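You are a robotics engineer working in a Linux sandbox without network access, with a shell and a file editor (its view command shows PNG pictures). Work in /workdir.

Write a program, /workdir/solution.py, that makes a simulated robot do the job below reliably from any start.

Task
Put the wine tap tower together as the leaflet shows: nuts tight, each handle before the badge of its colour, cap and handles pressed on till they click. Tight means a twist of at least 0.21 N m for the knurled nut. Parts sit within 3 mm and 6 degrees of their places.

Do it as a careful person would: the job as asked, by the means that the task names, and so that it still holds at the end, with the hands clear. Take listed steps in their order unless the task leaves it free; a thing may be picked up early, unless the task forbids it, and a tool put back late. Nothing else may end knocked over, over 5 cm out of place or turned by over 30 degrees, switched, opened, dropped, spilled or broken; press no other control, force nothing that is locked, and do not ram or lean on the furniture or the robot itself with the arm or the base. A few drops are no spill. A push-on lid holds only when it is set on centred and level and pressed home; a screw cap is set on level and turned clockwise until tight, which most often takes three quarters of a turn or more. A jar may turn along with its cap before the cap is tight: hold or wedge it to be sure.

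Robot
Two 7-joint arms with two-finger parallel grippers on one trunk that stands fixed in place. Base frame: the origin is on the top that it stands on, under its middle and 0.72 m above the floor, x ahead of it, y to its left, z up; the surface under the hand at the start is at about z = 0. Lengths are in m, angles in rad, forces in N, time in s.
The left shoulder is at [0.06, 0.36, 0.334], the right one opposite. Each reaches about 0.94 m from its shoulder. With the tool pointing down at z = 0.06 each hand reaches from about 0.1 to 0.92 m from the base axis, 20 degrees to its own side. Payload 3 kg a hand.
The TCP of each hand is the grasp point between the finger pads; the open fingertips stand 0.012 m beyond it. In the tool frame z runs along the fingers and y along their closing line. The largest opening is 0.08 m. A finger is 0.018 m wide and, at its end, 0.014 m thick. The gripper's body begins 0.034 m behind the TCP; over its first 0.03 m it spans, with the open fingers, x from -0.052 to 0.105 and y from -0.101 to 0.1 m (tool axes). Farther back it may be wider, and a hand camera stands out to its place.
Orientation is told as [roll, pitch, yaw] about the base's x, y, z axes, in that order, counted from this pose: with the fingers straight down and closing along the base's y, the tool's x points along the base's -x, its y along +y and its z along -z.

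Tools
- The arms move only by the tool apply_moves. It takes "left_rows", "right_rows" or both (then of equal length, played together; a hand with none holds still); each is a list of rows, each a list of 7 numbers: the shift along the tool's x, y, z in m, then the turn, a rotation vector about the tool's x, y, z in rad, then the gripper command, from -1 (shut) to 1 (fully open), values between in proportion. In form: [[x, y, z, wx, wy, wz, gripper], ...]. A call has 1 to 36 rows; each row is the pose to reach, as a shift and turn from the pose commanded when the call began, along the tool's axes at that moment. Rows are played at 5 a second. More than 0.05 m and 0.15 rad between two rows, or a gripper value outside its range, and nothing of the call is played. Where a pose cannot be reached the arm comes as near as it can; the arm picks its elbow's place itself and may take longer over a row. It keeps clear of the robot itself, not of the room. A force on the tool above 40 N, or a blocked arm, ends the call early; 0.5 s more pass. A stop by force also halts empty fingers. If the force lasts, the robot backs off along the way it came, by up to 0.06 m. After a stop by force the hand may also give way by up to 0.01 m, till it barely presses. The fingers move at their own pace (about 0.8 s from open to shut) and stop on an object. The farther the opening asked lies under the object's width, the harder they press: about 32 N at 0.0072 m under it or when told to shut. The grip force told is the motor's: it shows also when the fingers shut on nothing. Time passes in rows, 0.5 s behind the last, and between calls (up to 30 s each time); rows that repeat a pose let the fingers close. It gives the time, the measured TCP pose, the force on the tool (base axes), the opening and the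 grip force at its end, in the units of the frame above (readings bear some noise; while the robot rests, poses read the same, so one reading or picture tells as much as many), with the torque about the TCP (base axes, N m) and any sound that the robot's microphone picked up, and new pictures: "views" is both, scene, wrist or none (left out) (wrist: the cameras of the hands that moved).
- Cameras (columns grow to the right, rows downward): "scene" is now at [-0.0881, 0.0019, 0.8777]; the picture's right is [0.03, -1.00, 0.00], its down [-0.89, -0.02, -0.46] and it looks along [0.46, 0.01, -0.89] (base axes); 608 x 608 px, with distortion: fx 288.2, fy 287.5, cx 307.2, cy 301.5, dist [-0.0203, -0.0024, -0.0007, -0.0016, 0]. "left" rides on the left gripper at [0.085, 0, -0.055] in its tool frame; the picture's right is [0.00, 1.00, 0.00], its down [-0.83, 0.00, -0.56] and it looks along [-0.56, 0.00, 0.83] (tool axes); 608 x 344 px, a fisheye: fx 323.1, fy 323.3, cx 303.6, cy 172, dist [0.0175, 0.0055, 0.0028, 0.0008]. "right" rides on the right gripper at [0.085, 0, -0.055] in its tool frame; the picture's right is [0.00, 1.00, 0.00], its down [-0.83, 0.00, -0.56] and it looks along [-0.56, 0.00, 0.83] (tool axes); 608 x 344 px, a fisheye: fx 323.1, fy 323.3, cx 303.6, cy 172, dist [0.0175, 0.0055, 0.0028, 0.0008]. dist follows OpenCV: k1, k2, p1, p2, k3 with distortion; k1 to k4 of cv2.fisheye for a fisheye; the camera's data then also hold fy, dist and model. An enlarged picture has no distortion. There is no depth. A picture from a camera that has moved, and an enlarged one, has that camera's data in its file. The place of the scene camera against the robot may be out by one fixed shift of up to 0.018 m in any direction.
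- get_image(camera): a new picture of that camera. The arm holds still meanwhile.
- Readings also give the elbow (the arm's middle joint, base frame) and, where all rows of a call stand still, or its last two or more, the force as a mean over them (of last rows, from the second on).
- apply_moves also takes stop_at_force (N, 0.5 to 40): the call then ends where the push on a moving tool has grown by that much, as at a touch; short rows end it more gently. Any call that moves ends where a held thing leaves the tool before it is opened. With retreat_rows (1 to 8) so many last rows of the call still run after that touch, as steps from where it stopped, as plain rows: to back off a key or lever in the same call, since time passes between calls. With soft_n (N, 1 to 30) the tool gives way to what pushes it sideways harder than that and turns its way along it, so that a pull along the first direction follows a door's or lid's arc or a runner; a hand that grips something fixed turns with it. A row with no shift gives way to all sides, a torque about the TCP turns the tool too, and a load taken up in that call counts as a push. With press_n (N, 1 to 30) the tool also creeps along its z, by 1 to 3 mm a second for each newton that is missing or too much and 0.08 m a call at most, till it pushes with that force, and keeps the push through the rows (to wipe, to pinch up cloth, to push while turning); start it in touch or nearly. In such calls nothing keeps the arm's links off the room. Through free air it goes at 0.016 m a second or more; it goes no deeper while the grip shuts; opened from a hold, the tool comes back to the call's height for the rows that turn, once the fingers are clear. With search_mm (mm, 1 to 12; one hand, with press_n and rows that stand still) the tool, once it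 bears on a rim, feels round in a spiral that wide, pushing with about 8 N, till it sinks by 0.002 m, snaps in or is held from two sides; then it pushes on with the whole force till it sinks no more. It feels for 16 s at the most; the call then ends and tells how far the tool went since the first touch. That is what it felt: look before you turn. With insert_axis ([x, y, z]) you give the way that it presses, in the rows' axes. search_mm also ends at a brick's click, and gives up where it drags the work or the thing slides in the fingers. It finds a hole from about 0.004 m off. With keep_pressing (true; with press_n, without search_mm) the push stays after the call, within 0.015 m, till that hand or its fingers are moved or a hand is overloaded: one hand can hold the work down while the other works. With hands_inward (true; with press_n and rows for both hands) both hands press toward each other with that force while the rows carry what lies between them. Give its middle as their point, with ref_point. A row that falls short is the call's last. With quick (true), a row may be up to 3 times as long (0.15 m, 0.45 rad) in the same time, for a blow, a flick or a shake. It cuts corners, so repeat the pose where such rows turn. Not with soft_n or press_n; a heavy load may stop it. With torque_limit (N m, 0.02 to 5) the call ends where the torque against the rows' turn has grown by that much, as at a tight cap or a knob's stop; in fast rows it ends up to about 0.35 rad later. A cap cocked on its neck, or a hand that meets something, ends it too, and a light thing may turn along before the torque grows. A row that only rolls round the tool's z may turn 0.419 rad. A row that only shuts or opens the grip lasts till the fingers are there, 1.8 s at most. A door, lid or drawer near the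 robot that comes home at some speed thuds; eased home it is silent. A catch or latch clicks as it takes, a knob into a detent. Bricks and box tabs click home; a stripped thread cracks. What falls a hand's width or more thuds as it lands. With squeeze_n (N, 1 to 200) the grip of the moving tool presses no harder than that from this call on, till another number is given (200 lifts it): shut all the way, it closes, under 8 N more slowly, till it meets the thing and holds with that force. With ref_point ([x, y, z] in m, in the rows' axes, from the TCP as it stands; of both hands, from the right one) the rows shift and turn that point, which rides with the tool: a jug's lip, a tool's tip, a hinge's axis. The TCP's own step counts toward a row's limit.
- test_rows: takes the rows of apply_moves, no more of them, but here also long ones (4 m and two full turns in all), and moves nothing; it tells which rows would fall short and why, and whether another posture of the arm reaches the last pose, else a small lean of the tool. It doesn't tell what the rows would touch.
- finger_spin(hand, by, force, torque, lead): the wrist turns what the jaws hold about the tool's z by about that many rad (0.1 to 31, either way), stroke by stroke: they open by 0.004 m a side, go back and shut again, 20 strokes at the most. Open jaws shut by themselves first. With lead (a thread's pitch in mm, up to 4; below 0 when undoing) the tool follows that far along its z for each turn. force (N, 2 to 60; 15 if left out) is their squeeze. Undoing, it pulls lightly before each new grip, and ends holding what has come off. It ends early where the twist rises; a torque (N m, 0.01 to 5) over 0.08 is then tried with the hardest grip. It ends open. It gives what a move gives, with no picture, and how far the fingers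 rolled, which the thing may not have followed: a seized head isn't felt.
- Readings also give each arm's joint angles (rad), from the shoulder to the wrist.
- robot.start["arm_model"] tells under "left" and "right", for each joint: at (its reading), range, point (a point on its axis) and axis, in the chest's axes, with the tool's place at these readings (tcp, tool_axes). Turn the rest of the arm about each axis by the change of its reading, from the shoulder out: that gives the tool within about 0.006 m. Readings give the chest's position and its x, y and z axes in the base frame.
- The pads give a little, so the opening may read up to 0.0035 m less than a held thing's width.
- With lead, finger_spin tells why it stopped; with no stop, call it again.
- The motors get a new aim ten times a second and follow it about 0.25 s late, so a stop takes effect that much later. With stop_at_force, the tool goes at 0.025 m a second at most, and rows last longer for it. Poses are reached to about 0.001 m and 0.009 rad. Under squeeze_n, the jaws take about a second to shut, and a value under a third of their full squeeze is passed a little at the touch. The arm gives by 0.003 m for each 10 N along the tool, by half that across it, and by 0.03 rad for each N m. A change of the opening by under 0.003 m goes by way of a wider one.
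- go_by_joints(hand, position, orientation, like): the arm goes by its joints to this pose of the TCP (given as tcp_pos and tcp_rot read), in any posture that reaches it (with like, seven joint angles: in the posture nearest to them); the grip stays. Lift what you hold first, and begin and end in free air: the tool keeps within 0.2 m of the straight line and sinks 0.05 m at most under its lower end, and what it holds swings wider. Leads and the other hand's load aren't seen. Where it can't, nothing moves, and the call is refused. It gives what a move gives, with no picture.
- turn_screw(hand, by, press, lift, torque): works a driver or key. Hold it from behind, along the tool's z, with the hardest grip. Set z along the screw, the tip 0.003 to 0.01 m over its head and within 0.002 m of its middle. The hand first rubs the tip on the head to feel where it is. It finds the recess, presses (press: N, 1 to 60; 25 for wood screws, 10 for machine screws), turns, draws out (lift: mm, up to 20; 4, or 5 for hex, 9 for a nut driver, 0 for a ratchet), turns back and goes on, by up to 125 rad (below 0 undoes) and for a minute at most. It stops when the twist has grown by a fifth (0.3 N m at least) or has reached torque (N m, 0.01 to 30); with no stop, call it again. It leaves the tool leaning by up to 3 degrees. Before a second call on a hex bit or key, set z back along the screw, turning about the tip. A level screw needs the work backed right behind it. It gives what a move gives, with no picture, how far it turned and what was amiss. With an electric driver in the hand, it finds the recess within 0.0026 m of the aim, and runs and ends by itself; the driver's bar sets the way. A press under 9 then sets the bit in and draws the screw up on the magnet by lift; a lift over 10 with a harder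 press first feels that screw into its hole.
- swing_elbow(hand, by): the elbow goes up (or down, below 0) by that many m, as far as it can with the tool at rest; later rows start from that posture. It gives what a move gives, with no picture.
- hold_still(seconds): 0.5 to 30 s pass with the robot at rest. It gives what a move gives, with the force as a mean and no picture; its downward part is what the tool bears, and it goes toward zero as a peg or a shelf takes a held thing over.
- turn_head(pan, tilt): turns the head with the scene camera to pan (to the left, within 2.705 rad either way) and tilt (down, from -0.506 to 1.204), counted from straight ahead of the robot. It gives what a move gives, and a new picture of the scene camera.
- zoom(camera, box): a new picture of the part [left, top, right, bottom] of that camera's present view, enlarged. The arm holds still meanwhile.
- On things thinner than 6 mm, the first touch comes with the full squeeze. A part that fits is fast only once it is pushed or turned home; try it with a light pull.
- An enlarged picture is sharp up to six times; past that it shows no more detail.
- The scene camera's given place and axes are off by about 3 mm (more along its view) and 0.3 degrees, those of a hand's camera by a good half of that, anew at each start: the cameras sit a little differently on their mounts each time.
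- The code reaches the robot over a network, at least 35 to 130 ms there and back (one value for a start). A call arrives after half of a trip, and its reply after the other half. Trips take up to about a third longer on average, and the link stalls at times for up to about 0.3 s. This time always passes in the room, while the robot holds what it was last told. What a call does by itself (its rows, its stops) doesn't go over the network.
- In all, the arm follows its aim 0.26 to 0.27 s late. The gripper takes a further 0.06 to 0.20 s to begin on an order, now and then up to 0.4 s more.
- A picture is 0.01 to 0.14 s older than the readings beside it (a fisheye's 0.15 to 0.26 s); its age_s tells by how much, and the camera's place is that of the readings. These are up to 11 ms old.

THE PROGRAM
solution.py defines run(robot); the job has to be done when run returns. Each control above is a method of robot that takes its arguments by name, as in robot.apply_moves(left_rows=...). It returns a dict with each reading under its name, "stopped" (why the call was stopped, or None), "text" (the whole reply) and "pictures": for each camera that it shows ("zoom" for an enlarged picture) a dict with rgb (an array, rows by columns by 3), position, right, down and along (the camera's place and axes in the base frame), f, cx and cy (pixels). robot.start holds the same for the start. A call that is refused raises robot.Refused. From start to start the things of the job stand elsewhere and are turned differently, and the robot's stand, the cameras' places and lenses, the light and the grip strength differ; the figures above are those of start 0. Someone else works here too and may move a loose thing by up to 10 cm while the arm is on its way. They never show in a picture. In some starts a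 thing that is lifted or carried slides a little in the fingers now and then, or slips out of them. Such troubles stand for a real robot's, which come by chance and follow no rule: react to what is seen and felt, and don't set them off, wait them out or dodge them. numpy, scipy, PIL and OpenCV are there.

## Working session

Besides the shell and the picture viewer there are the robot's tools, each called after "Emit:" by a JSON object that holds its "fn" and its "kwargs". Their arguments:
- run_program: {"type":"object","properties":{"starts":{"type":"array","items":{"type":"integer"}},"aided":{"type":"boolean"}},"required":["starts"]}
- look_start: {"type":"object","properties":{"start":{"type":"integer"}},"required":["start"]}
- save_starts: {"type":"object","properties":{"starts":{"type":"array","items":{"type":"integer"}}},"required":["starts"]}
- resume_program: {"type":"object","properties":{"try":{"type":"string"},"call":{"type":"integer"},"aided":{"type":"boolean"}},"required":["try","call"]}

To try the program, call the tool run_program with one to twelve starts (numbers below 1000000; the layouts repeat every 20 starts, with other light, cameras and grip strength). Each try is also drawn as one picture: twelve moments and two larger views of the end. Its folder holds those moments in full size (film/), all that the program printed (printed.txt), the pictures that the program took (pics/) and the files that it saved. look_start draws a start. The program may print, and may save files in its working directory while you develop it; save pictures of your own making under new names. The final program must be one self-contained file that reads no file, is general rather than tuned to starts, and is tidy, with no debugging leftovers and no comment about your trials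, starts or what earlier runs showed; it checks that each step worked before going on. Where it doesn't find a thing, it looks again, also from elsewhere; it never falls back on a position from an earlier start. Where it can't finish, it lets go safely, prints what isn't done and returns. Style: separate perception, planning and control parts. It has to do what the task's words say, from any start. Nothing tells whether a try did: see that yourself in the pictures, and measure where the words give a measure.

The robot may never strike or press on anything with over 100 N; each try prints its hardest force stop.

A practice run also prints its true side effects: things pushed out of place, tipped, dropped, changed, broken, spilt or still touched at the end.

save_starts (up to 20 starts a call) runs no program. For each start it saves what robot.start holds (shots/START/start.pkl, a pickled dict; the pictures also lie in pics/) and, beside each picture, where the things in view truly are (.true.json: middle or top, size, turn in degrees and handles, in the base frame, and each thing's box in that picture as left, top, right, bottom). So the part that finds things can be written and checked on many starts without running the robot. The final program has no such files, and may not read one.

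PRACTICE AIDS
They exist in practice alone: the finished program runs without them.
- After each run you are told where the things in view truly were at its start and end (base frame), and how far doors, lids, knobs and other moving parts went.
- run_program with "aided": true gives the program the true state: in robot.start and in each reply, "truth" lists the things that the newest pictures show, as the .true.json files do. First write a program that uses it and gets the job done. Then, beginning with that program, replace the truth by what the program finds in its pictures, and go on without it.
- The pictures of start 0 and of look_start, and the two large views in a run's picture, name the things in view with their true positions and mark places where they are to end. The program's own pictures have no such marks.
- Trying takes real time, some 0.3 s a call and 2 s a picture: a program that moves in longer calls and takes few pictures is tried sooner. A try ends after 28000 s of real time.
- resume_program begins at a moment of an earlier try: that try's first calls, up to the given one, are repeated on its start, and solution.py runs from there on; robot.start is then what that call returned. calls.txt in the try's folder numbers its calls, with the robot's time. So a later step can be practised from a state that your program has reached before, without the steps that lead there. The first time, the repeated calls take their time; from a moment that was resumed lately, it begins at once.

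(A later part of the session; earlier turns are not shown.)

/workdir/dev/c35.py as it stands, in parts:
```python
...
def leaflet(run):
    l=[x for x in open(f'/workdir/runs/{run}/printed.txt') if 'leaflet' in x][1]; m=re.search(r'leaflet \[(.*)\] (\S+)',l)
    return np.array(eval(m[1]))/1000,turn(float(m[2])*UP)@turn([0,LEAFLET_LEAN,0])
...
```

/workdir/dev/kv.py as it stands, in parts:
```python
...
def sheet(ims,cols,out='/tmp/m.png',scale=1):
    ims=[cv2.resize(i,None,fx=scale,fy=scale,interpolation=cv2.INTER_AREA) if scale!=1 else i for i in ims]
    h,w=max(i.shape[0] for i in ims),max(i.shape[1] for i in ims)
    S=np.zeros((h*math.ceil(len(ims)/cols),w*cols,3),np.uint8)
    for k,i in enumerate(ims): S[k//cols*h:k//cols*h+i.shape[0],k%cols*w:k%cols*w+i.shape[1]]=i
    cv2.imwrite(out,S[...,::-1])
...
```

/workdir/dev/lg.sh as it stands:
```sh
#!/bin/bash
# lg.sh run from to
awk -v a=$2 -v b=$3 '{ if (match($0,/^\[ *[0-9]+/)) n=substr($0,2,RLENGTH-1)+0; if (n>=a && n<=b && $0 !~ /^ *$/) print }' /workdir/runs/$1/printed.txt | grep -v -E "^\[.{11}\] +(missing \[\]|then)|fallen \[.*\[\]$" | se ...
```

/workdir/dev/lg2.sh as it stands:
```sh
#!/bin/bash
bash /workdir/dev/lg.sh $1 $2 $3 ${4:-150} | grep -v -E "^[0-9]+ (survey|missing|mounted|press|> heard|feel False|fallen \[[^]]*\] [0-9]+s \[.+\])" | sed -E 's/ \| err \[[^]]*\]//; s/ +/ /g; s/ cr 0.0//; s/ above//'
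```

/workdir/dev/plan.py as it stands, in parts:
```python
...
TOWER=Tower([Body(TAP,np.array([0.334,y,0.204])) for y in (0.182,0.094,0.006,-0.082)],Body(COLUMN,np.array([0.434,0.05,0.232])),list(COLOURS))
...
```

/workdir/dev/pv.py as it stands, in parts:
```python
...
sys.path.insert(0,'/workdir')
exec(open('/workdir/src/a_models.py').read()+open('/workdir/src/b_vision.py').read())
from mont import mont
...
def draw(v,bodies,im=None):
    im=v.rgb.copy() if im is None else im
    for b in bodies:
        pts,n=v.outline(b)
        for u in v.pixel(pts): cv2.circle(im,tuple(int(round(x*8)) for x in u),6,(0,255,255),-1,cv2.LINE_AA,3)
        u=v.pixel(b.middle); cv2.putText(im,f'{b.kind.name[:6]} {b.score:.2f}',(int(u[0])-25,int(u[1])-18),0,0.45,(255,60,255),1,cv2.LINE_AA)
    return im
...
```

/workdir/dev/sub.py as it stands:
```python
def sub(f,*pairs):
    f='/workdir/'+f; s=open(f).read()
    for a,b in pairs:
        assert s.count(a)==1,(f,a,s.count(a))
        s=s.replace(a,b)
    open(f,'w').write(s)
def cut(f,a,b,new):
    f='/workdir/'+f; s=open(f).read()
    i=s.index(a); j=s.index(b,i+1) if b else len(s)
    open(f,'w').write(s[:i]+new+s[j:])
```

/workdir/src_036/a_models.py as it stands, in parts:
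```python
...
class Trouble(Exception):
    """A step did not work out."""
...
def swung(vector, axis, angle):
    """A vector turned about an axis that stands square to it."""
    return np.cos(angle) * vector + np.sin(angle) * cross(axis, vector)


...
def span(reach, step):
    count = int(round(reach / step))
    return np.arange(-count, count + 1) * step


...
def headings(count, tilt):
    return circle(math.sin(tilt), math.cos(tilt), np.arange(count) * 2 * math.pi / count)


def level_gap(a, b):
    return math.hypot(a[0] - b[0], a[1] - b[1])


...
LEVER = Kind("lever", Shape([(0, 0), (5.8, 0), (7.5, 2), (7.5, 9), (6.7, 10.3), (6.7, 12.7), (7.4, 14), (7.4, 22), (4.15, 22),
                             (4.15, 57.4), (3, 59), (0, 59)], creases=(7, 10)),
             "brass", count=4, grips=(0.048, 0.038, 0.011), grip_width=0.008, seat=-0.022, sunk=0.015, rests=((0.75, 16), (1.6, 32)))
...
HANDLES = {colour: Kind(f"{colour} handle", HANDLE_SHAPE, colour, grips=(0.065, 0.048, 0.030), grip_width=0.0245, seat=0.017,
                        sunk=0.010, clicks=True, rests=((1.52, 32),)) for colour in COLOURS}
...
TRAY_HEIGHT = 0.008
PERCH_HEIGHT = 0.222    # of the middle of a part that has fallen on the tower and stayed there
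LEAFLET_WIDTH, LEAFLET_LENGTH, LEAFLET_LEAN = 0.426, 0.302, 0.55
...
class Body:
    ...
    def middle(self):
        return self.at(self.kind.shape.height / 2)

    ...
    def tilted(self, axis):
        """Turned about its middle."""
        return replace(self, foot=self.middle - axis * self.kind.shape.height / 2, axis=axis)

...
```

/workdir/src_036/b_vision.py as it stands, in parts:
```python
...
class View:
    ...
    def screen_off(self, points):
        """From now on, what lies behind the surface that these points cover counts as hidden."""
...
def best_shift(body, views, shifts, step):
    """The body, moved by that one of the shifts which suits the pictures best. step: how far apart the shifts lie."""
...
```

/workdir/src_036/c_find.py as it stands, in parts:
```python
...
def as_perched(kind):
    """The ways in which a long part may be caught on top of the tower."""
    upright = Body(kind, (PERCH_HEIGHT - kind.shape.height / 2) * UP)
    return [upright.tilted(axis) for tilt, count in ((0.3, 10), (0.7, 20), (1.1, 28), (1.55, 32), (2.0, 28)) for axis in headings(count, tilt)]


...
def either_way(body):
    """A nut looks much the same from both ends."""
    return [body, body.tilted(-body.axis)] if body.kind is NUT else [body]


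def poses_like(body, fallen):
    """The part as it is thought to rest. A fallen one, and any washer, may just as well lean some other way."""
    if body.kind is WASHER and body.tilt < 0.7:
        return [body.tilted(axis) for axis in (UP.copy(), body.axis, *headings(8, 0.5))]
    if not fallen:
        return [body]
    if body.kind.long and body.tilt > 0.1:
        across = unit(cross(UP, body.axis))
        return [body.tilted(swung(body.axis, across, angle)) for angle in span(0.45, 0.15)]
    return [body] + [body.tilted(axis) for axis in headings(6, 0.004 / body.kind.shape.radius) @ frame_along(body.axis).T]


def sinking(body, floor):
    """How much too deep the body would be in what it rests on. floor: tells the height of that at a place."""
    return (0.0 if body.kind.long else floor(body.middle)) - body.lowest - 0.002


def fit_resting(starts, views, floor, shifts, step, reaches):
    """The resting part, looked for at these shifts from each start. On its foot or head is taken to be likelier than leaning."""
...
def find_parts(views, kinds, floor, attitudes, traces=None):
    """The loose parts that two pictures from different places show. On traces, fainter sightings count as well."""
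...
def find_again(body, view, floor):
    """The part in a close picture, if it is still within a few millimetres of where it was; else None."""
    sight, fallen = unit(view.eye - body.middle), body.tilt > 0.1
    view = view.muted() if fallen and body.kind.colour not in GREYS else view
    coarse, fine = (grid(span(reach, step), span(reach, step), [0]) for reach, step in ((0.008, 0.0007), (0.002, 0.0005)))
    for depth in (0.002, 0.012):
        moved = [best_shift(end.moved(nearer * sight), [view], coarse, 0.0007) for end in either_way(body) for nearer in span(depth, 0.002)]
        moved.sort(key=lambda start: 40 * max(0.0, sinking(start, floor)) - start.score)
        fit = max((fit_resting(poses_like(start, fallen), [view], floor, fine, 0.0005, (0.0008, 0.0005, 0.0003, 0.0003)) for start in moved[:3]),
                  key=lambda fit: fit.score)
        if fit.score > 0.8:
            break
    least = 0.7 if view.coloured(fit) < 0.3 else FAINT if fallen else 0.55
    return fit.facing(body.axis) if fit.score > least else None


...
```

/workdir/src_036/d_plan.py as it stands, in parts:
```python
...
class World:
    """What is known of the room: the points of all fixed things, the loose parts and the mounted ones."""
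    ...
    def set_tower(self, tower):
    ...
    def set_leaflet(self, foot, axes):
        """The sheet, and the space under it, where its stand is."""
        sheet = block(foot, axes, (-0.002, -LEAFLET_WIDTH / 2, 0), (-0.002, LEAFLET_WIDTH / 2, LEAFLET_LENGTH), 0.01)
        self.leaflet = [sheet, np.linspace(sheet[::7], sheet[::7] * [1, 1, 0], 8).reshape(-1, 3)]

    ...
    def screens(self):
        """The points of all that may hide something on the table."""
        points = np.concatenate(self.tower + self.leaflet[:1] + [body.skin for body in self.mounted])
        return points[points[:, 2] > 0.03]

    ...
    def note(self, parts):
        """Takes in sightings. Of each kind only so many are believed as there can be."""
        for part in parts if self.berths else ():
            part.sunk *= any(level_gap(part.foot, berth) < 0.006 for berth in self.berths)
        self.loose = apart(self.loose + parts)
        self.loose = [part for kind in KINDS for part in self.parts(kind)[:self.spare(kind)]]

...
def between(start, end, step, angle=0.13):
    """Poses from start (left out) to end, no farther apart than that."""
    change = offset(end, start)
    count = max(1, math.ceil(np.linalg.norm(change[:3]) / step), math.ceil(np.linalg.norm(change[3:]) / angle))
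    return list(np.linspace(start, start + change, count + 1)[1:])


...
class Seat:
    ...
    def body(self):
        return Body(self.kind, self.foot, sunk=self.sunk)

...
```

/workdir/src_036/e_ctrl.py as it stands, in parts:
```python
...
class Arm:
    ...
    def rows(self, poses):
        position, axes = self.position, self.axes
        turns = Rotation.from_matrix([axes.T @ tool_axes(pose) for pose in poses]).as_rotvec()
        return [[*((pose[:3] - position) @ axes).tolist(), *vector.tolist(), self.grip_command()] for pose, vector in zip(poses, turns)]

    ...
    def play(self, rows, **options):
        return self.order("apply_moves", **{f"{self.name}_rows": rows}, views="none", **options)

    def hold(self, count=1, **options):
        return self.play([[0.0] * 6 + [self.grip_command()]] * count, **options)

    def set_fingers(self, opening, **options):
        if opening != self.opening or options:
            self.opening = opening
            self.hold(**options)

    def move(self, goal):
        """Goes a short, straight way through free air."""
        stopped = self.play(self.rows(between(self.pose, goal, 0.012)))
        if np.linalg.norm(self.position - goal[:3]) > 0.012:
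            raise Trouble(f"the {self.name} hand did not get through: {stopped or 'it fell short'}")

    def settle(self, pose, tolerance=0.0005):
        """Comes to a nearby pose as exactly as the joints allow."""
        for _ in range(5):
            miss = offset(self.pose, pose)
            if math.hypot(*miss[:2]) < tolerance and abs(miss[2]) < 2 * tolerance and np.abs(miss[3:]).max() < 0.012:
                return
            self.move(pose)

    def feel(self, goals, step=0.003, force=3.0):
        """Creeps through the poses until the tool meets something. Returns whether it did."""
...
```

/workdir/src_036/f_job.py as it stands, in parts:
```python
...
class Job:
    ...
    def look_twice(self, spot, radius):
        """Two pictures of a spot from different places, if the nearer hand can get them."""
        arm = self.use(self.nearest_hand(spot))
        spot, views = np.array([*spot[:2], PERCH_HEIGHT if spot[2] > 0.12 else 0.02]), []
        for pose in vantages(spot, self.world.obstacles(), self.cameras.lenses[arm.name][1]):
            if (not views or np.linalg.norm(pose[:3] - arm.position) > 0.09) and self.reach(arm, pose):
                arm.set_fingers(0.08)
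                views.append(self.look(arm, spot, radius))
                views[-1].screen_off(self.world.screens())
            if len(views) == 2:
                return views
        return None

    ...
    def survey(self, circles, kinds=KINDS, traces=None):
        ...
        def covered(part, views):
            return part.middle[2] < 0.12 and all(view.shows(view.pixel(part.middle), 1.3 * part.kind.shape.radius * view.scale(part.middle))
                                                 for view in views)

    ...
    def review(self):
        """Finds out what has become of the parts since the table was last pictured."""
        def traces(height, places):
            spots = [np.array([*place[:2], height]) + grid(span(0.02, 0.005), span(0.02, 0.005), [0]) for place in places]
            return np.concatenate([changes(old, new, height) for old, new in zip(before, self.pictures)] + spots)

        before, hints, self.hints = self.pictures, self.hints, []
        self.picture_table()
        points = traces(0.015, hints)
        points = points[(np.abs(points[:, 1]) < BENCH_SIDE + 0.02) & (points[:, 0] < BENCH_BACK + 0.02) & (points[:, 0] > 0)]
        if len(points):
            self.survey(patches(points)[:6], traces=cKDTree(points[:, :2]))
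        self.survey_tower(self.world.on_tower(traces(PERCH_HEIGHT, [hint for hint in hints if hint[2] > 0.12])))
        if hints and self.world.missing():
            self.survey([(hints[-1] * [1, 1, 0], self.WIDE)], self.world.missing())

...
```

```bash
cd /workdir && cat src/b_vision.py | sed -n 1,300p
```

```text
# ======================================================================================
# Perception: pictures and the fitting of models to them
# ======================================================================================

GREYS = {"white", "steel"}
LIKE_SHADES = ({"brass", "yellow"}, {"pink", "red"}, GREYS, {"green"})


class View:
    """An undistorted picture. error: the camera's true shift and turn from its given place, in its own axes."""

    def __init__(self, picture, error, screens):
        """Each of the screens tells which points some known thing hides from an eye."""
        self.rgb = np.asarray(picture["rgb"])
        self.focus, self.centre = picture["f"], np.array([picture["cx"], picture["cy"]])
        self.given_eye = np.asarray(picture["position"], float)
        self.given_axes = np.stack([picture["right"], picture["down"], picture["along"]], axis=1)
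        self.screens = screens
        self.tone = np.log(self.rgb.astype(np.float32) + 20)
        self._edges, self._colours = {}, {}
        self.correct(error)

    def correct(self, error):
        self.eye = self.given_eye + self.given_axes @ error[:3]
        self.axes = self.given_axes @ turn(error[3:])

    def pixel(self, points):
        local = (points - self.eye) @ self.axes
        return self.centre + self.focus * local[..., :2] / np.maximum(local[..., 2:], 1e-3)

    def on_level(self, pixels, height):
        """Where the rays through these pixels come down to that height."""
        flat = (np.asarray(pixels, float) - self.centre) / self.focus
        rays = np.concatenate([flat, np.ones_like(flat[..., :1])], axis=-1) @ self.axes.T
        return self.eye + rays * (height - self.eye[2]) / np.minimum(rays[..., 2:], -0.05)

    def scale(self, point):
        """Pixels to the metre at a point."""
        return self.focus / max((point - self.eye) @ self.axes[:, 2], 1e-3)

    def shows(self, pixels, border=3):
        return ((pixels >= border) & (pixels < np.array(self.rgb.shape[1::-1]) - border)).all(axis=-1)

    def edges(self, blur):
        """For each pixel the direction of its edge, as cosine and sine of the doubled angle; faint edges count less."""
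        blur = 2 ** (round(2 * math.log2(max(blur, 1))) / 2)
        if blur not in self._edges:
            down, right = np.gradient(cv2.GaussianBlur(self.tone, (0, 0), blur) * np.float32(blur), axis=(0, 1))
            xx, yy, xy = (right * right).sum(-1), (down * down).sum(-1), (right * down).sum(-1)
            self._edges[blur] = np.stack([xx - yy, 2 * xy], axis=-1) / (xx + yy + 0.04 ** 2)[..., None]
        return self._edges[blur]

    def muted(self):
        """The same picture, in which an edge between two colours counts for much more than one between light and dark."""
        view = copy(self)
        view.tone, view._edges = self.tone - 0.8 * self.tone.mean(axis=-1, keepdims=True), {}
        return view

    def colour(self, name):
        """Which pixels have this colour."""
        if name not in self._colours:
            hsv = cv2.cvtColor(cv2.GaussianBlur(self.rgb, (0, 0), 1).astype(np.float32) / 255, cv2.COLOR_RGB2HSV)
            hue, saturation, value = (hsv[..., 0] + 90) % 360 - 90, hsv[..., 1], hsv[..., 2]
            self._colours[name] = {
                "brass": (hue > 22) & (hue < 62) & ((saturation > 0.58) & (value > 0.1) | (hue > 41) & (saturation > 0.25) & (value > 0.6)),
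                "yellow": (hue > 28) & (hue < 68) & (saturation > 0.68) & (value > 0.2),
                "green": (hue > 80) & (hue < 175) & (saturation > 0.3),
                "red": (hue > -25) & (hue < 16) & (saturation > 0.65),
                "pink": (hue > -50) & (hue < 14) & (saturation > 0.25) & (saturation <= 0.65) & (value > 0.25),
                "white": (saturation < 0.42) & (value > 0.33),
                "steel": (saturation < 0.42) & (value > 0.2),
            }[name]
        return self._colours[name]

    def look_up(self, image, pixels):
        column, row = np.moveaxis(np.round(pixels).astype(int), -1, 0)
        return image[np.clip(row, 0, image.shape[0] - 1), np.clip(column, 0, image.shape[1] - 1)]

    def screen_off(self, points):
        """From now on, what lies behind the surface that these points cover counts as hidden."""
        depth = np.full(self.rgb.shape[:2], np.inf, np.float32)
        distances = np.linalg.norm(points - self.eye, axis=1)
        pixels = self.pixel(points)
        for index in np.argsort(-distances):
            if self.shows(pixels[index], -50):
                cv2.circle(depth, pixels[index].round().astype(int).tolist(), int(0.0045 * self.focus / distances[index]), distances[index], -1)
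        depth = cv2.dilate(depth, np.ones((int(0.009 * self.focus / np.median(distances)) | 1,) * 2, np.uint8))
        self.screens.append(lambda eye, others: self.look_up(depth, self.pixel(others)) < np.linalg.norm(others - eye, axis=1) - 0.015)

    def sees(self, points):
        seen = self.shows(self.pixel(points))
        for screen in self.screens:
            seen &= ~screen(self.eye, points)
        return seen

    def outline(self, body, whole=False):
        """The points of the body's lines that are in sight (or all of them), and the lines' normals in the picture."""
        axes = frame_along(body.axis)
        local, tangents = body.kind.shape.outline((self.eye - body.foot) @ axes)
        points = body.foot + local @ axes.T
        pixels = self.pixel(points)
        strokes = self.pixel(points + 1e-4 * tangents @ axes.T) - pixels
        normals = unit(strokes[:, ::-1] * [1, -1] + 1e-12)
        lengths = np.minimum(1.3e4 * np.linalg.norm(strokes, axis=1) / self.scale(body.middle), 1)
        evenly = np.diff(np.floor(np.cumsum(lengths)), prepend=0) > 0
        seen = evenly & (local[:, 2] >= body.sunk) & (whole or self.sees(points))
        return points[seen], normals[seen]

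    def in_sight(self, body):
        """The share of the body's lines that nothing hides."""
        return self.sees(self.outline(body, whole=True)[0]).mean()

    def agreement(self, pixels, normals, blur):
        """How well edges run through these pixels as the normals say, from -1 to 1.

        Lines in a rare direction count for more, or stripes would pass for any oblong thing.
        """
        weights = dot(normals @ np.linalg.inv(normals.T @ normals / len(normals) + 0.1 * np.eye(2)), normals)
        wanted = weights * np.stack([normals[:, 0] ** 2 - normals[:, 1] ** 2, 2 * normals[:, 0] * normals[:, 1]], axis=1)
        return np.einsum("...nk,nk->...", self.look_up(self.edges(blur), pixels), wanted) / weights.sum()

    def coloured(self, body, shifts=np.zeros(2)):
        """The share of the body, moved by so many pixels, that shows its colour."""
        core = body.kind.shape.core
        points = body.place(core[core[:, 2] >= body.sunk])
        return self.look_up(self.colour(body.kind.colour), self.pixel(points) + shifts[..., None, :]).mean(axis=-1)

    def mottle(self, body):
        """How much the brightness differs within the body."""
        points = body.place(body.kind.shape.core)
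        tones = self.look_up(self.tone, self.pixel(points[self.sees(points)])).mean(axis=-1)
        return np.subtract(*np.percentile(tones, [85, 15])) if len(tones) > 15 else math.inf

    def spill(self, body):
        """The share of a thin band round the body that shows its colour, too."""
        points, normals = self.outline(body)
        aside = 0.0012 * normals @ self.axes[:, :2].T
        band = np.concatenate([points + aside, points - aside])[::3]
        band = band[~body.hides(self.eye, band + 0.02 * unit(band - self.eye))]
        return self.look_up(self.colour(body.kind.colour), self.pixel(band)).sum() / (len(band) + 1)

    def trace(self, body, reach):
        """Pairs points of the body's lines with the edges that lie within reach of them."""
        points, normals = self.outline(body)
        reach = max(reach * self.scale(body.middle), 2.5)
        steps = np.linspace(-1.5 * reach, 1.5 * reach, 49)
        pixels = self.pixel(points)
        if not len(points):
            return points, normals, pixels
        lines = pixels[:, None] + normals[:, None] * steps[:, None]
        sideways = normals[:, None, ::-1] * [1, -1]
        tones = sum(cv2.remap(self.rgb, (lines + side * sideways).astype(np.float32), None, cv2.INTER_LINEAR,
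                              borderMode=cv2.BORDER_REPLICATE).astype(np.float32) for side in (-2, -1, 0, 1, 2)) / 5
        pitch = steps[1] - steps[0]
        smooth = max(1.5, 0.8 / pitch)
        slope = np.linalg.norm(gaussian_filter1d(tones, smooth, axis=1, order=1), axis=-1) * smooth
        contrast = slope / (gaussian_filter1d(tones.mean(axis=-1), smooth, axis=1) + 30)
        left, middle, right = slope[:, :-2], slope[:, 1:-1], slope[:, 2:]
        merit = ((middle >= left) & (middle > right)) * np.sqrt(contrast[:, 1:-1]) * np.exp(-(steps[1:-1] / reach) ** 2)
        rows, best = np.arange(len(points)), merit.argmax(axis=1)
        left, middle, right = left[rows, best], middle[rows, best], right[rows, best]
        offset = steps[best + 1] + pitch * np.clip(0.5 * (left - right) / (left - 2 * middle + right - 1e-9), -1, 1)
        found = (merit[rows, best] > 0) & (contrast[rows, best + 1] > 0.02) & (np.abs(offset) < reach)
        return points[found], normals[found], (pixels + normals * offset[:, None])[found]

    def misfit(self, points, normals, pixels):
        """How far points lie from their edges, in metres."""
        return ((self.pixel(points) - pixels) * normals).sum(axis=1) * ((points - self.eye) @ self.axes[:, 2]) / self.focus


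def rate(body, views):
    """How well the pictures bear out that the body is there, from about 0 to 1."""
    total, count = 0.0, 0
    for view in views:
        points, normals = view.outline(body)
        if len(points) > 15:
            total += len(points) * view.agreement(view.pixel(points), normals, 0.0003 * view.scale(body.middle))
            count += len(points)
    return float(total / max(count, 1))


def best_shift(body, views, shifts, step):
    """The body, moved by that one of the shifts which suits the pictures best. step: how far apart the shifts lie."""
    total = np.zeros(len(shifts))
    for view in views:
        points, normals = view.outline(body)
        if len(points) > 15:
            few = slice(None, None, math.ceil(len(points) / 120))
            total += view.agreement(view.pixel(points[few] + shifts[:, None]), normals[few], 0.5 * step * view.scale(body.middle))
    return replace(body.moved(shifts[total.argmax()]), score=total.max() / len(views))


def solve(misfits, doubt, tolerance):
    """The change that brings the misfits down. doubt: how large each of its numbers is likely to be."""
    def residuals(change):
        errors = misfits(change * doubt) / tolerance
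        return np.concatenate([np.sign(errors) * np.sqrt(np.log1p(errors ** 2)) * 0.35, change])
    return least_squares(residuals, np.zeros(len(doubt)), max_nfev=15).x * doubt


def refine(body, views, doubt, axes=np.eye(3), pivot=None, reaches=(0.0012, 0.0007, 0.0004, 0.0003)):
    """Fits the body to the edges. doubt: how far it may be shifted along, and turned about, the given axes."""
    pivot = body.middle if pivot is None else pivot
    fitted, change = body, np.zeros(6)
    for reach in reaches:
        traces = [view.trace(fitted, reach) for view in views]
        if sum(len(points) for points, _, _ in traces) < 10:
            break
        back = turn(axes @ change[3:])
        traces = [((points - pivot - axes @ change[:3]) @ back, *rest) for points, *rest in traces]

        def misfits(trial):
            rotation, origin = turn(axes @ trial[3:]), pivot + axes @ trial[:3]
            return np.concatenate([view.misfit(origin + points @ rotation.T, *rest) for view, (points, *rest) in zip(views, traces)])

        change = solve(misfits, np.array(doubt), reach / 4)
        fitted = body.moved(axes @ change[:3], turn(axes @ change[3:]), pivot)
    return replace(fitted, score=rate(fitted, views))


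def calibrate(views, body, camera_doubt, body_doubt):
    """Finds a camera's error, and the body's place, from its pictures of that one upright body."""
    sightings = [refine(best_shift(body, [view], grid(span(0.012, 0.0005), span(0.012, 0.0005), [0]), 0.0005), [view],
                        [0.002, 0.002, 0.002, 1e-6, 1e-6, 1e-6]) for view in views]
    traces = [(view, view.trace(seen, 0.0003), seen.foot) for view, seen in zip(views, sightings) if seen.score > 0.45]
    if len(traces) < 4:
        raise Trouble(f"the hand's camera does not find the {body.kind.name}")

    def misfits(change):
        for view in views:
            view.correct(change[:6])
        return np.concatenate([view.misfit(points - foot + body.foot + change[6:], *rest) for view, (points, *rest), foot in traces])

    doubt = np.array([*camera_doubt, *body_doubt])
    change = least_squares(lambda trial: np.concatenate([misfits(trial * doubt) / 0.0003, trial]), np.zeros(9), loss="soft_l1").x * doubt
    if np.median(np.abs(misfits(change))) > 0.0003:
        raise Trouble("the pictures of the hand's camera do not agree")
    return change[:6], body.moved(change[6:])


def sweep(view, model, least, traces=None):
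    """All places in the picture, at the model's height and attitude, where it may be; the best first.

    traces: points of the table that have changed. If they are given, the model has to cover some of them, whatever its colour.
    """
    cell, height = 0.04, model.middle[2]
    rows, columns = view.rgb.shape[:2]
    corners = view.on_level(grid([0, columns], [0, rows]), height)
    low, high = np.maximum(corners.min(axis=0), -0.9), np.minimum(corners.max(axis=0), 0.9)
    leeway = model.kind.leeway
    found = []
    for x, y in grid(np.arange(low[0], high[0] + cell, cell), np.arange(low[1], high[1] + cell, cell)):
        body = model.moved(np.array([x, y, height]) - model.middle)
        origin, scale = view.pixel(body.middle), view.scale(body.middle)
        if not view.shows(origin, -cell * scale / 2) or traces is not None and traces.query([x, y])[0] > leeway + 0.7 * cell:
            continue
        step = max(0.001, 1 / scale)
        shifts = grid(span(cell / 2, step), span(cell / 2, step), [0])
        slides = view.pixel(body.middle + shifts) - origin
        likely = view.shows(origin + slides, body.kind.shape.radius * scale)
        if traces is not None:
            likely &= traces.query(shifts[:, :2] + [x, y], distance_upper_bound=leeway)[0] < leeway
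        if traces is None or body.kind.colour not in GREYS:
            if not view.look_up(view.colour(body.kind.colour), origin + 1.5 * slides[::7]).any():
                continue
            likely &= view.coloured(body, slides) > 0.4
        likely &= view.sees(body.foot + shifts) | view.sees(body.tip + shifts)
        if likely.any():
            points, normals = view.outline(body, whole=True)
            few = slice(None, None, math.ceil(len(points) / 90))
            scores = view.agreement(view.pixel(points[few]) + slides[likely, None], normals[few], 0.5 * step * scale)
            shifts = shifts[likely]
            while scores.max() > least:
                best = shifts[scores.argmax()]
                found.append(replace(body.moved(best), score=scores.max()))
                scores[np.linalg.norm(shifts - best, axis=1) < 0.015] = 0
    return apart(found)


def apart(bodies):
    """The best of the bodies, without those that are only poorer sightings of the same things."""
    kept = []
    for body in sorted(bodies, key=lambda body: -body.score):
        if not any(same_thing(body, other) for other in kept):
            kept.append(body)
    return kept


def same_thing(one, other):
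    a, b = (np.linspace(body.foot, body.tip, 7)[:, :2] for body in (one, other))
    gaps = np.linalg.norm(a[:, None] - b, axis=-1)
    if not any({one.kind.colour, other.kind.colour} <= shades for shades in LIKE_SHADES):
        return max(gaps.min(axis=0).max(), gaps.min(axis=1).max()) < 0.012
    small, large = sorted(body.kind.shape.radius for body in (one, other))
    if gaps.min() > 0.8 * (large + min(small, 0.008)):
        return False
    return gaps.min() < 0.008 or min(one.score, other.score) < 0.7 or max(one.share_in(other), other.share_in(one)) > 0.04
```

```bash
cd /workdir && export OMP_NUM_THREADS=1 OPENBLAS_NUM_THREADS=1 && python3 - <<'E'
exec(open('dev/sub.py').read())
sub('src/e_ctrl.py',
('''            self.opening = opening
            self.hold(**options)
''','''            self.opening = opening
            if self.hold(**options):    # a stop halts the fingers
                self.hold(**options)
'''),
('''        """Goes a short, straight way through free air."""
        stopped = self.play(self.rows(between(self.pose, goal, 0.012)))
        if np.linalg.norm(self.position - goal[:3]) > 0.012:
            raise Trouble(f"the {self.name} hand did not get through: {stopped or 'it fell short'}")
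''','''        """Goes a short, straight way through free air. Returns whether it got there."""
        for _ in range(2):
            stopped = self.play(self.rows(between(self.pose, goal, 0.012)))
            there = np.linalg.norm(self.position - goal[:3]) < 0.01
            if there or stopped:
                break
        return there
'''),
('''                return
            self.move(pose)
''','''                return
            if not self.move(pose):
                raise Trouble(f"the {self.name} hand did not get through")
'''))
sub('src/c_find.py',
('''    return [upright.tilted(axis) for tilt, count in ((0.3, 10), (0.7, 20), (1.1, 28), (1.55, 32), (2.0, 28)) for axis in headings(count, tilt)]
''','''    behind_badge = replace(upright, sunk=0.028)
    return [body.tilted(axis) for body, tilts in ((upright, ((0.3, 10), (0.7, 20), (1.1, 28), (1.55, 32), (2.0, 28))),
                                                  (behind_badge, ((0.0, 1), (0.25, 8))))
            for tilt, count in tilts for axis in headings(count, tilt)]
'''))
sub('src/d_plan.py',
('''            part.sunk *= any(level_gap(part.foot, berth) < 0.006 for berth in self.berths)''',
 '''            part.sunk *= part.foot[2] > ALOFT or any(level_gap(part.foot, berth) < 0.006 for berth in self.berths)'''))
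sub('src/a_models.py',
('''PERCH_HEIGHT = 0.222 ''','''ALOFT = 0.12            # a part above this height is on the tower, not on the table
PERCH_HEIGHT = 0.222 '''))
sub('src/f_job.py',
('PERCH_HEIGHT if spot[2] > 0.12','PERCH_HEIGHT if spot[2] > ALOFT'),
('part.middle[2] < 0.12 and','part.middle[2] < ALOFT and'),
('if hint[2] > 0.12]','if hint[2] > ALOFT]'))
E
for s in 16 42 47; do ls runs/036_start$s | grep -E "^k.*(FP|again)" | tr '\n' ' ' | cut -c1-900; echo; done; bash dev/lg2.sh 036_start16 541 642 | cut -c1-140 | head -30
```

```text
k0083_again.pkl k0120_again.pkl k0146_again.pkl k0181_again.pkl k0267_again.pkl k0293_again.pkl k0349_again.pkl k0375_again.pkl k0413_again.pkl k0452_surveyFP9.pkl k0457_again.pkl k0473_surveyFP11.pkl k0479_again.pkl k0494_surveyFP13.pkl k0507_again.pkl k0652_again.pkl k0693_again.pkl k0721_again.pkl k0760_again.pkl k0875_again.pkl k0989_again.pkl k1048_again.pkl k1085_again.pkl k1143_again.pkl k1175_again.pkl 

k0083_again.pkl k0119_again.pkl k0155_again.pkl k0210_again.pkl k0249_again.pkl k0282_again.pkl k0318_again.pkl k0398_again.pkl k0433_surveyFP11.pkl k0438_again.pkl k0454_surveyFP13.pkl k0459_again.pkl k0475_surveyFP15.pkl k0487_again.pkl k0513_again.pkl k0635_again.pkl k0666_again.pkl k0772_again.pkl k0851_again.pkl k0992_again.pkl 

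k0083_again.pkl k0126_again.pkl k0150_again.pkl k0196_again.pkl k0231_again.pkl k0245_again.pkl k0289_again.pkl k0338_again.pkl k0370_again.pkl k0381_again.pkl k0391_again.pkl k0402_again.pkl k0497_again.pkl k0532_again.pkl k0585_again.pkl k0619_again.pkl k0659_surveyFP16.pkl k0664_again.pkl k0680_surveyFP18.pkl k0686_again.pkl k0701_surveyFP20.pkl k0714_again.pkl k0843_again.pkl k0878_again.pkl k0918_again.pkl k1010_again.pkl k1132_again.pkl k1174_again.pkl k1210_again.pkl k1233_again.pkl k1356_again.pkl 

541 RESULT ok lever 3 forced 255
563 reach_any left False 0 0.0s []
563 reach_any left False 0 0.0s []
563 reach_any left False 0 0.0s []
563 reach_any left False 0 0.0s []
563 reach_any left False 0 0.0s []
571 reach_any left False 0 0.0s []
571 reach_any left False 0 0.0s []
615 reach_any right False 3 0.0s [ 0.185 -0.27 0.322 0. 0.47 ]
615 reach_any right False 3 0.0s [ 0.129 -0.2 0.332 0. 0.301]
642 RESULT FAIL lever 4 Hopeless('no lever is to be found')
```

```bash
cd /workdir && export OMP_NUM_THREADS=1 OPENBLAS_NUM_THREADS=1 && cat > /tmp/t1.py <<'E'
exec(open('/workdir/dev/c35.py').read())
ims=[]
for run,a,b in (('036_start16','k0452_surveyFP9','k0457_again'),('036_start42','k0433_surveyFP11','k0438_again'),('036_start47','k0659_surveyFP16','k0664_again')):
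    w=World(RE,np.array([-0.088,0,0.878])); w.set_tower(TOWER); w.set_leaflet(*leaflet(run))
    views,old,kinds,tr,seen,_=kl(f'/workdir/runs/{run}/{a}.pkl')
    for v in views: v.screen_off(w.screens())
    t=time.time(); r=find_parts(views,[LEVER],w.floor,as_perched,cKDTree(tr)); 
    print(run,[(mm(x.middle),round(x.tilt,2),x.sunk,round(x.score,2)) for x in old],'->',[(mm(x.middle),round(x.tilt,2),x.sunk,round(x.score,2)) for x in r],round(time.time()-t))
    b0,v,r0,truth=kl(f'/workdir/runs/{run}/{b}.pkl')
    print('   truth',[(t['centre'],t.get('tilt')) for t in seen+(truth or []) if 'lever' in t['name'] and level_gap(t['centre'],b0.middle)<0.02][:1])
    g=find_again(r[0],v,w.floor); print('   again',g and (mm(g.middle),round(g.tilt,2),round(g.score,2)))
    ims+=[draw(views[0],r[:1]),draw(v,[g or r[0]])]
sheet(ims,2,scale=0.6)
E
python3 /tmp/t1.py
```

```text
036_start16 [([399.6, 17.3, 223.2], 0.0, 0.0, np.float64(0.81))] -> [([400.1, 17.5, 223.2], 0.0, 0.028, np.float64(0.93))] 7
   truth [([0.4, 0.016, 0.223], 2)]
   again ([400.2, 17.3, 223.6], 0.0, 0.83)
036_start42 [([397.8, 100.9, 224.0], 0.0, 0.0, np.float64(0.69))] -> [([397.8, 101.0, 222.5], 0.0, 0.028, np.float64(0.75))] 9
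   truth [([0.399, 0.101, 0.223], 0)]
   again ([398.1, 101.5, 223.5], 0.0, 0.92)
036_start47 [([397.7, -16.2, 223.6], 0.0, 0.0, np.float64(0.75))] -> [([397.6, -15.4, 221.6], 0.0, 0.028, np.float64(0.8))] 6
   truth [([0.399, -0.016, 0.223], 1)]
   again ([405.5, -15.6, 214.8], 0.0, 0.76)
```

View /tmp/m.png

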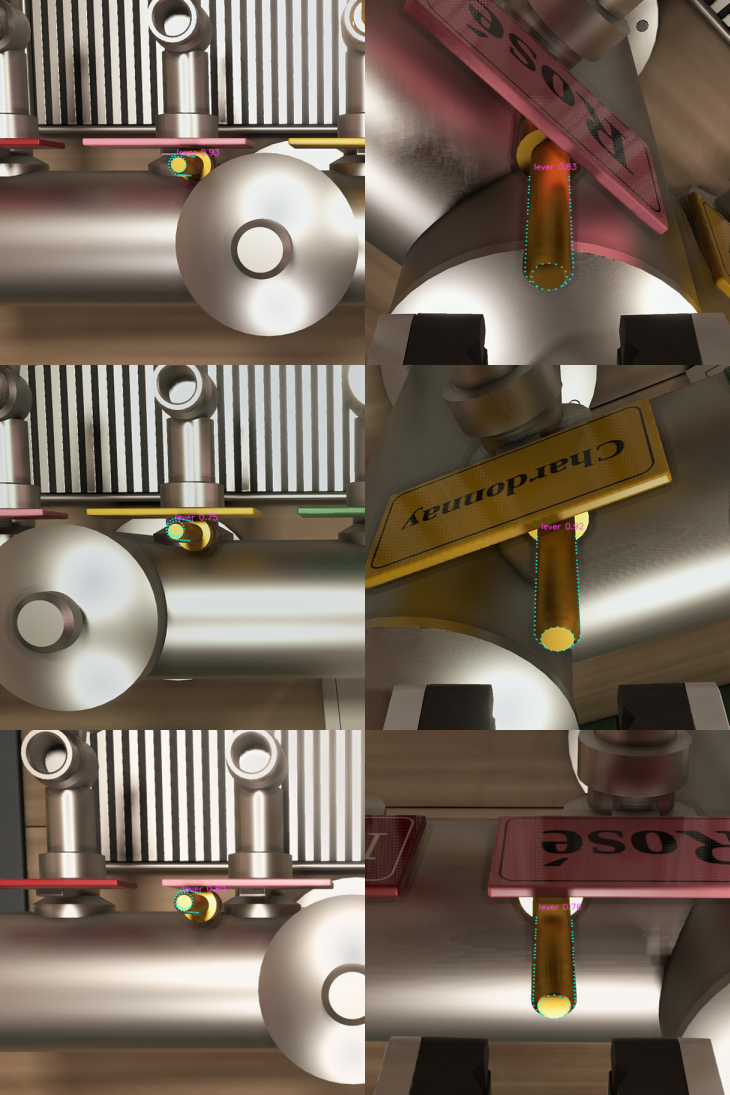

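```bash
cd /workdir && export OMP_NUM_THREADS=1 OPENBLAS_NUM_THREADS=1 && python3 - <<'E'
exec(open('dev/sub.py').read())
sub('src/c_find.py',
('''    for depth in (0.002, 0.012):
        moved = [best_shift(end.moved(nearer * sight), [view], coarse, 0.0007) for end in either_way(body) for nearer in span(depth, 0.002)]
        moved.sort(key=lambda start: 40 * max(0.0, sinking(start, floor)) - start.score)
        fit = max((fit_resting(poses_like(start, fallen), [view], floor, fine, 0.0005, (0.0008, 0.0005, 0.0003, 0.0003)) for start in moved[:3]),
                  key=lambda fit: fit.score)
        if fit.score > 0.8:
            break
''','''
    def fitted(depth):
        moved = [best_shift(end.moved(nearer * sight), [view], coarse, 0.0007) for end in either_way(body) for nearer in span(depth, 0.002)]
        moved.sort(key=lambda start: 40 * max(0.0, sinking(start, floor)) - start.score)
        return max((fit_resting(poses_like(start, fallen), [view], floor, fine, 0.0005, (0.0008, 0.0005, 0.0003, 0.0003)) for start in moved[:3]),
                   key=lambda fit: fit.score)

    fit = fitted(0.002)
    if fit.score < 0.8 and (farther := fitted(0.012)).score > fit.score + 0.06:
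        fit = farther
'''))
E
python3 /tmp/t1.py; bash dev/lg.sh 036_start47 1147 1300 | grep -v reach_any | cut -c1-170 | head -50
```

```text
036_start16 [([399.6, 17.3, 223.2], 0.0, 0.0, np.float64(0.81))] -> [([400.1, 17.5, 223.2], 0.0, 0.028, np.float64(0.93))] 7
   truth [([0.4, 0.016, 0.223], 2)]
   again ([400.2, 17.3, 223.6], 0.0, 0.83)
036_start42 [([397.8, 100.9, 224.0], 0.0, 0.0, np.float64(0.69))] -> [([397.8, 101.0, 222.5], 0.0, 0.028, np.float64(0.75))] 9
   truth [([0.399, 0.101, 0.223], 0)]
   again ([398.1, 101.5, 223.5], 0.0, 0.92)
036_start47 [([397.7, -16.2, 223.6], 0.0, 0.0, np.float64(0.75))] -> [([397.6, -15.4, 221.6], 0.0, 0.028, np.float64(0.8))] 7
   truth [([0.399, -0.016, 0.223], 1)]
   again ([398.6, -16.1, 222.3], 0.0, 0.71)
1147 FORCED green handle [ 0.39 -0.15  0.34]
1148 > heard: thud
1148 miss right [5.8 -210.3 -8.7] [-0.013  0.011] goal [0.385 0.059 0.353 0.802 0.287] rows 1 T 1.3 [ 0.55 -0.3   0.04  2.32 -0.05  1.42 -0.19]
  the green handle slipped out of the fingers
1154 survey [([393.7 -157.0] 0.11) ([325.1 -310.7] 0.11)]
1167 fallen ['lever' 'green handle'] 9s ['green handle [391.5 -152.1 41.4] tilt 0.0 sc 0.87 | err [-1.5 -0.1 1.4] tt 0']
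1167 + green handle [391.5 -152.1 41.4] tilt 0.0 sc 0.95 | err [-1.5 -0.1 1.4] tt 0
1167 missing ['lever'] 17s
1167 choose Seat green handle right [ 0.391 -0.153  0.068  1.4   -0.4  ] st 0.065 lean -0.40 skew 0.00 cr 0.0 slanting cost 2.22 0.7s
1174 again green handle [392.1 -152.7 41.0] tilt 0.0 sc 0.87 | err [-0.9 -0.7 1.0] tt 0 moved [0.6 -0.6 -0.4]
1188 inhand green handle [333.2 182.7 309.1] tilt 0.1 sc 0.80 | err [0.2 -0.3 0.1] tt 0 d [0.1 0.6 -0.5]
1190 feel False tcp [332.8 181.2 312.2] foot [333.0 182.3 245.6] F [-0.5 0.8 0.0] w 0.0239
1196 > heard: snap
1196 feel True tcp [332.9 181.8 288.4] foot [333.0 182.9 221.8] F [1.0 0.4 -1.4] w 0.0238
1197 press 12 {} foot [333.7 184.2 221.5] F [0.1 -0.3 10.2]
1199 miss right [0.3 -1.3 -8.7] [0.008 0.009] goal [ 0.333  0.182  0.338  1.396 -0.41 ] rows 5 T 1.6 [ 0.9   0.02  0.19  2.18  0.22  0.57 -0.48]
1201 mounted green handle [333.6 182.2 261.5] tilt 0.5 sc 0.83 | err [-0.4 0.2 0.5] tt 0 d [0.2 0.2 0.5]
1201 RESULT ok handle 1 forced 114
1204 choose Seat yellow handle right [ 0.342 -0.194  0.078  1.     0.1  ] st 0.065 lean 0.10 skew 0.00 cr 0.0 above cost 1.17 0.9s
1210 again None moved None
  the yellow handle is no longer where it was
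1214 survey [([341.6 -194.5] 0.08)]
1221 fallen ['lever' 'yellow handle'] 8s ['yellow handle [341.5 -194.0 47.6] tilt 0.0 sc 0.70 | err [7.5 -1.0 -1.4] tt 16']
1221 + yellow handle [341.5 -194.0 47.6] tilt 0.0 sc 0.70 | err [7.5 -1.0 -1.4] tt 16
1221 missing ['lever'] 9s
1221 survey [([341.6 -194.5] 0.17)]
1227 missing ['lever'] 6s
1227 choose Seat yellow handle right [ 0.341 -0.194  0.075  1.6    0.1  ] st 0.065 lean 0.10 skew 0.00 cr 0.0 above cost 1.86 1.0s
1233 again None moved None
  the yellow handle is no longer where it was
1238 survey [([341.5 -194.0] 0.08)]
1245 fallen ['lever' 'yellow handle'] 8s ['yellow handle [341.2 -193.8 47.9] tilt 0.0 sc 0.66 | err [7.2 -0.8 -1.1] tt 16']
1245 missing ['lever' 'yellow handle'] 9s
1245 survey [([341.5 -194.0] 0.17)]
1251 fallen ['lever' 'yellow handle'] 11s ['yellow handle [341.0 -194.8 50.1] tilt 0.0 sc 0.80 | err [7.0 -1.8 1.1] tt 16']
1251 missing ['lever' 'yellow handle'] 11s
1251 survey [([583.4 49.5] 0.17)]
1259 missing ['lever' 'yellow handle'] 8s
1259 survey [([583.3 -200.5] 0.17)]
1266 missing ['lever' 'yellow handle'] 7s
1266 survey [([583.5 299.5] 0.17)]
1267 missing ['lever' 'yellow handle'] 0s
1267 survey [([583.2 -430.5] 0.17)]
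1273 missing ['lever' 'yellow handle'] 11s
1273 survey [([583.6 529.5] 0.17)]
1274 missing ['lever' 'yellow handle'] 0s
1274 survey [([353.4 49.6] 0.17)]
1280 missing ['lever' 'yellow handle'] 30s
1280 survey [([353.3 -200.4] 0.17)]
1287 fallen ['lever' 'yellow handle'] 10s ['yellow handle [341.5 -194.7 48.3] tilt 0.0 sc 0.80 | err [7.5 -1.7 -0.7] tt 16']
```

```bash
cd /workdir && export OMP_NUM_THREADS=1 OPENBLAS_NUM_THREADS=1 && python3 - <<'E'
exec(open('dev/sub.py').read())
sub('src/c_find.py',
('''        return [body.tilted(swung(body.axis, across, angle)) for angle in span(0.45, 0.15)]
''','''        return [body.tilted(swung(body.axis, across, angle)) for angle in span(0.45, 0.15)]
    if body.kind.long:
        return [body] + [body.tilted(axis) for axis in (*headings(8, 0.16), *headings(14, 0.3))]
'''),
('def fitted(depth):','def fitted(depth, may_lean):'),
('fit_resting(poses_like(start, fallen), [view]','fit_resting(poses_like(start, may_lean), [view]'),
('fit = fitted(0.002)','fit = fitted(0.002, fallen)'),
('fitted(0.012))','fitted(0.012, fallen or body.kind.long))'))
E
cat > /tmp/t2.py <<'E'
exec(open('/workdir/dev/c35.py').read())
run='036_start47'
w=World(RE,np.array([-0.088,0,0.878])); w.set_tower(TOWER); w.set_leaflet(*leaflet(run))
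for f in sorted(glob.glob(f'/workdir/runs/{run}/k12[1-5]*')):
    d=kl(f); t=time.time()
    if 'again' in f:
        b0,v,r0,truth=d; g=find_again(b0,v,w.floor); print(f[-20:],g and (mm(g.middle),round(g.tilt,2),round(g.score,2)),round(time.time()-t),[t['centre'] for t in truth if 'yellow' in t['name'] and 'handle' in t['name']])
    else:
        views,old,kinds,tr,seen,_=d
        r=find_parts(views,[HANDLES['yellow']],w.floor,as_fallen,None if tr is None else cKDTree(tr)); print(f[-20:],[(mm(x.middle),round(x.tilt,2),x.sunk,round(float(x.score),2)) for x in r],round(time.time()-t))
E
python3 /tmp/t2.py
```

```text
rt47/k1210_again.pkl None 1 [[0.334, -0.193, 0.049]]
/k1221_surveyF37.pkl [([337.3, -194.4, 48.1], 0.15, 0.01, 0.8)] 3
/k1227_surveyF38.pkl [([341.2, -194.3, 48.2], 0.0, 0.01, 0.8)] 4
rt47/k1233_again.pkl None 1 [[0.334, -0.193, 0.049]]
/k1245_surveyF39.pkl [([339.1, -191.2, 47.5], 0.13, 0.01, 0.74)] 3
/k1251_surveyF40.pkl [([338.0, -194.7, 49.4], 0.14, 0.01, 0.85)] 4
/k1259_surveyF41.pkl [] 2
```

```bash
cd /workdir && bash dev/lg2.sh 036_start40 1005 1097 | grep -v reach_any | cut -c1-150 | head -30; echo; bash dev/lg2.sh 036_start42 676 761 | grep -v reach_any | cut -c1-150 | head -24; echo; bash dev/lg2.sh 036_start43 985 1140 | grep -v reach_any | cut -c1-150 | head -50
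```

```text
1005 FORCED nut [ 0.32 -0.04 0.29]
 the nut slipped out of the fingers
1037 + nut [362.2 63.4 25.5] tilt 11.0 sc 0.95 tt 10
1037 choose Seat nut None 0.5s
1037 choose Siding nut None 0.7s
1037 choose thorough Siding nut None 3.9s
1037 drag nut None 1.9s
1037 drag thorough nut None 11.3s
1057 + nut [362.3 62.6 25.8] tilt 10.5 sc 0.95 tt 10
1057 choose Seat nut None 0.5s
1057 choose Siding nut None 0.7s
1057 choose thorough Siding nut None 3.4s
1057 drag nut None 1.8s
1057 drag thorough nut None 11.0s
1077 + nut [357.0 92.2 37.9] tilt 100.9 sc 0.52 tt 10
1077 choose Seat nut None 0.1s
1077 choose Siding nut None 0.5s
1077 choose thorough Siding nut None 3.0s
1077 drag nut None 1.6s
1077 drag thorough nut None 10.9s
1097 + nut [362.3 63.4 24.5] tilt 12.3 sc 0.86 tt 10
1097 choose Seat nut None 0.4s
1097 choose thorough Siding nut None 3.6s
1097 drag nut None 1.6s
1097 drag thorough nut None 9.6s
1097 choose Siding nut None 0.6s
1097 RESULT FAIL nut 3 forced Hopeless('no hand can get at the nut')

676 FORCED washer [0.35 0.1 0.3 ]
 the washer slipped out of the fingers
709 + washer [347.0 44.7 17.3] tilt 0.0 sc 0.71 tt 0
709 choose Seat washer None 0.1s
709 choose Siding washer None 0.1s
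709 choose thorough Siding washer None 1.0s
709 drag washer None 0.6s
709 drag thorough washer None 3.9s
729 + washer [348.5 45.0 16.0] tilt 0.0 sc 0.87 tt 0
735 choose Seat washer None 0.1s
735 choose Siding washer None 0.1s
735 choose thorough Siding washer None 1.0s
735 drag washer None 0.6s
735 drag thorough washer None 3.7s
761 + washer [349.0 44.9 16.1] tilt 0.0 sc 0.88 tt 0
761 choose Seat washer None 0.1s
761 choose thorough Siding washer None 0.9s
761 drag washer None 0.6s
761 drag thorough washer None 3.5s
761 choose Siding washer None 0.1s
761 RESULT FAIL washer 3 forced Hopeless('no hand can get at the washer')

988 again nut [346.5 -150.9 13.4] tilt 18.2 sc 0.78 tt 19 moved [0.3 1.6 -0.6]
990 feel True tcp [346.1 -147.3 24.6] foot None F [-0.7 0.0 -0.5] w 0.0395
993 barred right [ 0.347 -0.156 0.33 1.702 -0.196] [ 0.17 -0.7 0.34 2.7 0.46 1.09 -1.47] from [ 0.347 -0.156 0.065 1.702 -0.196] [-0.43 0.
993 barred right [ 0.347 -0.156 0.41 1.702 -0.196] [ 0.15 -0.75 0.3 2.53 0.41 1.31 -1.43] from [ 0.347 -0.156 0.065 1.702 -0.196] [-0.43 0.
995 > stopped (right hand): the held thing left the tool
 the nut slipped out of the fingers
1015 + nut [380.0 -13.6 26.9] tilt 91.5 sc 0.62 tt 90
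1015 choose Seat nut None 0.1s
1015 choose Siding nut None 0.5s
1015 choose thorough Siding nut None 2.7s
1015 drag nut None 1.4s
1015 drag thorough nut None 9.8s
1035 + nut [385.3 -11.7 14.5] tilt 89.6 sc 0.75 tt 90
1035 choose Seat nut None 0.1s
1035 choose Siding nut None 0.5s
1035 choose thorough Siding nut None 2.6s
1035 drag nut None 1.4s
1035 drag thorough nut None 9.3s
1061 choose Seat nut None 0.2s
1061 choose Siding nut None 0.6s
1061 choose thorough Siding nut None 3.3s
1061 drag nut left [ 0.29 -0.15 0.043 1.571 -0.2 ] op 0.080 by [-100.0 0.0] cost 0.81 3.5s
 the nut is moved to a free place first
1095 + nut [355.0 -121.0 36.1] tilt 75.5 sc 0.56 tt 90
1095 choose Seat nut None 0.1s
1095 choose Siding nut right [ 0.355 -0.122 0.038 1.634 -0.45 ] st 0.011 lean 0.02 skew 0.96 slanting cost 5.76 2.5s
 the nut is moved to a free place first
1103 again nut [356.8 -128.4 38.9] tilt 89.2 sc 0.67 tt 90 moved [1.8 -7.4 2.8]
 the nut lies otherwise than it seemed to
1108 choose Seat nut None 0.1s
1108 choose Siding nut left [ 0.357 -0.129 0.041 1.665 -0.45 ] st 0.011 lean 1.01 skew 0.99 slanting cost 5.93 1.4s
 the nut is moved to a free place first
1115 again nut [358.6 -124.5 36.4] tilt 87.6 sc 0.68 tt 90 moved [1.9 4.0 -2.4]
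 the nut lies otherwise than it seemed to
1120 choose Seat nut None 0.1s
1120 choose Siding nut right [ 0.369 -0.125 0.039 1.577 -0.45 ] st 0.021 lean -0.45 skew 1.00 slanting cost 7.59 1.8s
 the nut is moved to a free place first
1127 again nut [359.3 -121.7 31.6] tilt 89.4 sc 0.71 tt 90 moved [0.7 2.7 -4.8]
 the nut lies otherwise than it seemed to
1132 choose Seat nut None 0.1s
1132 choose Siding nut right [ 0.351 -0.123 0.033 1.704 -0.45 ] st 0.003 lean 1.04 skew 0.99 slanting cost 8.19 3.2s
 the nut is moved to a free place first
1140 again nut [357.8 -125.8 32.0] tilt 87.5 sc 0.69 tt 90 moved [-1.5 -4.1 0.3]
 the nut lies otherwise than it seemed to
1140 RESULT FAIL nut 4 forced Hopeless('the nut could not be put on')
```

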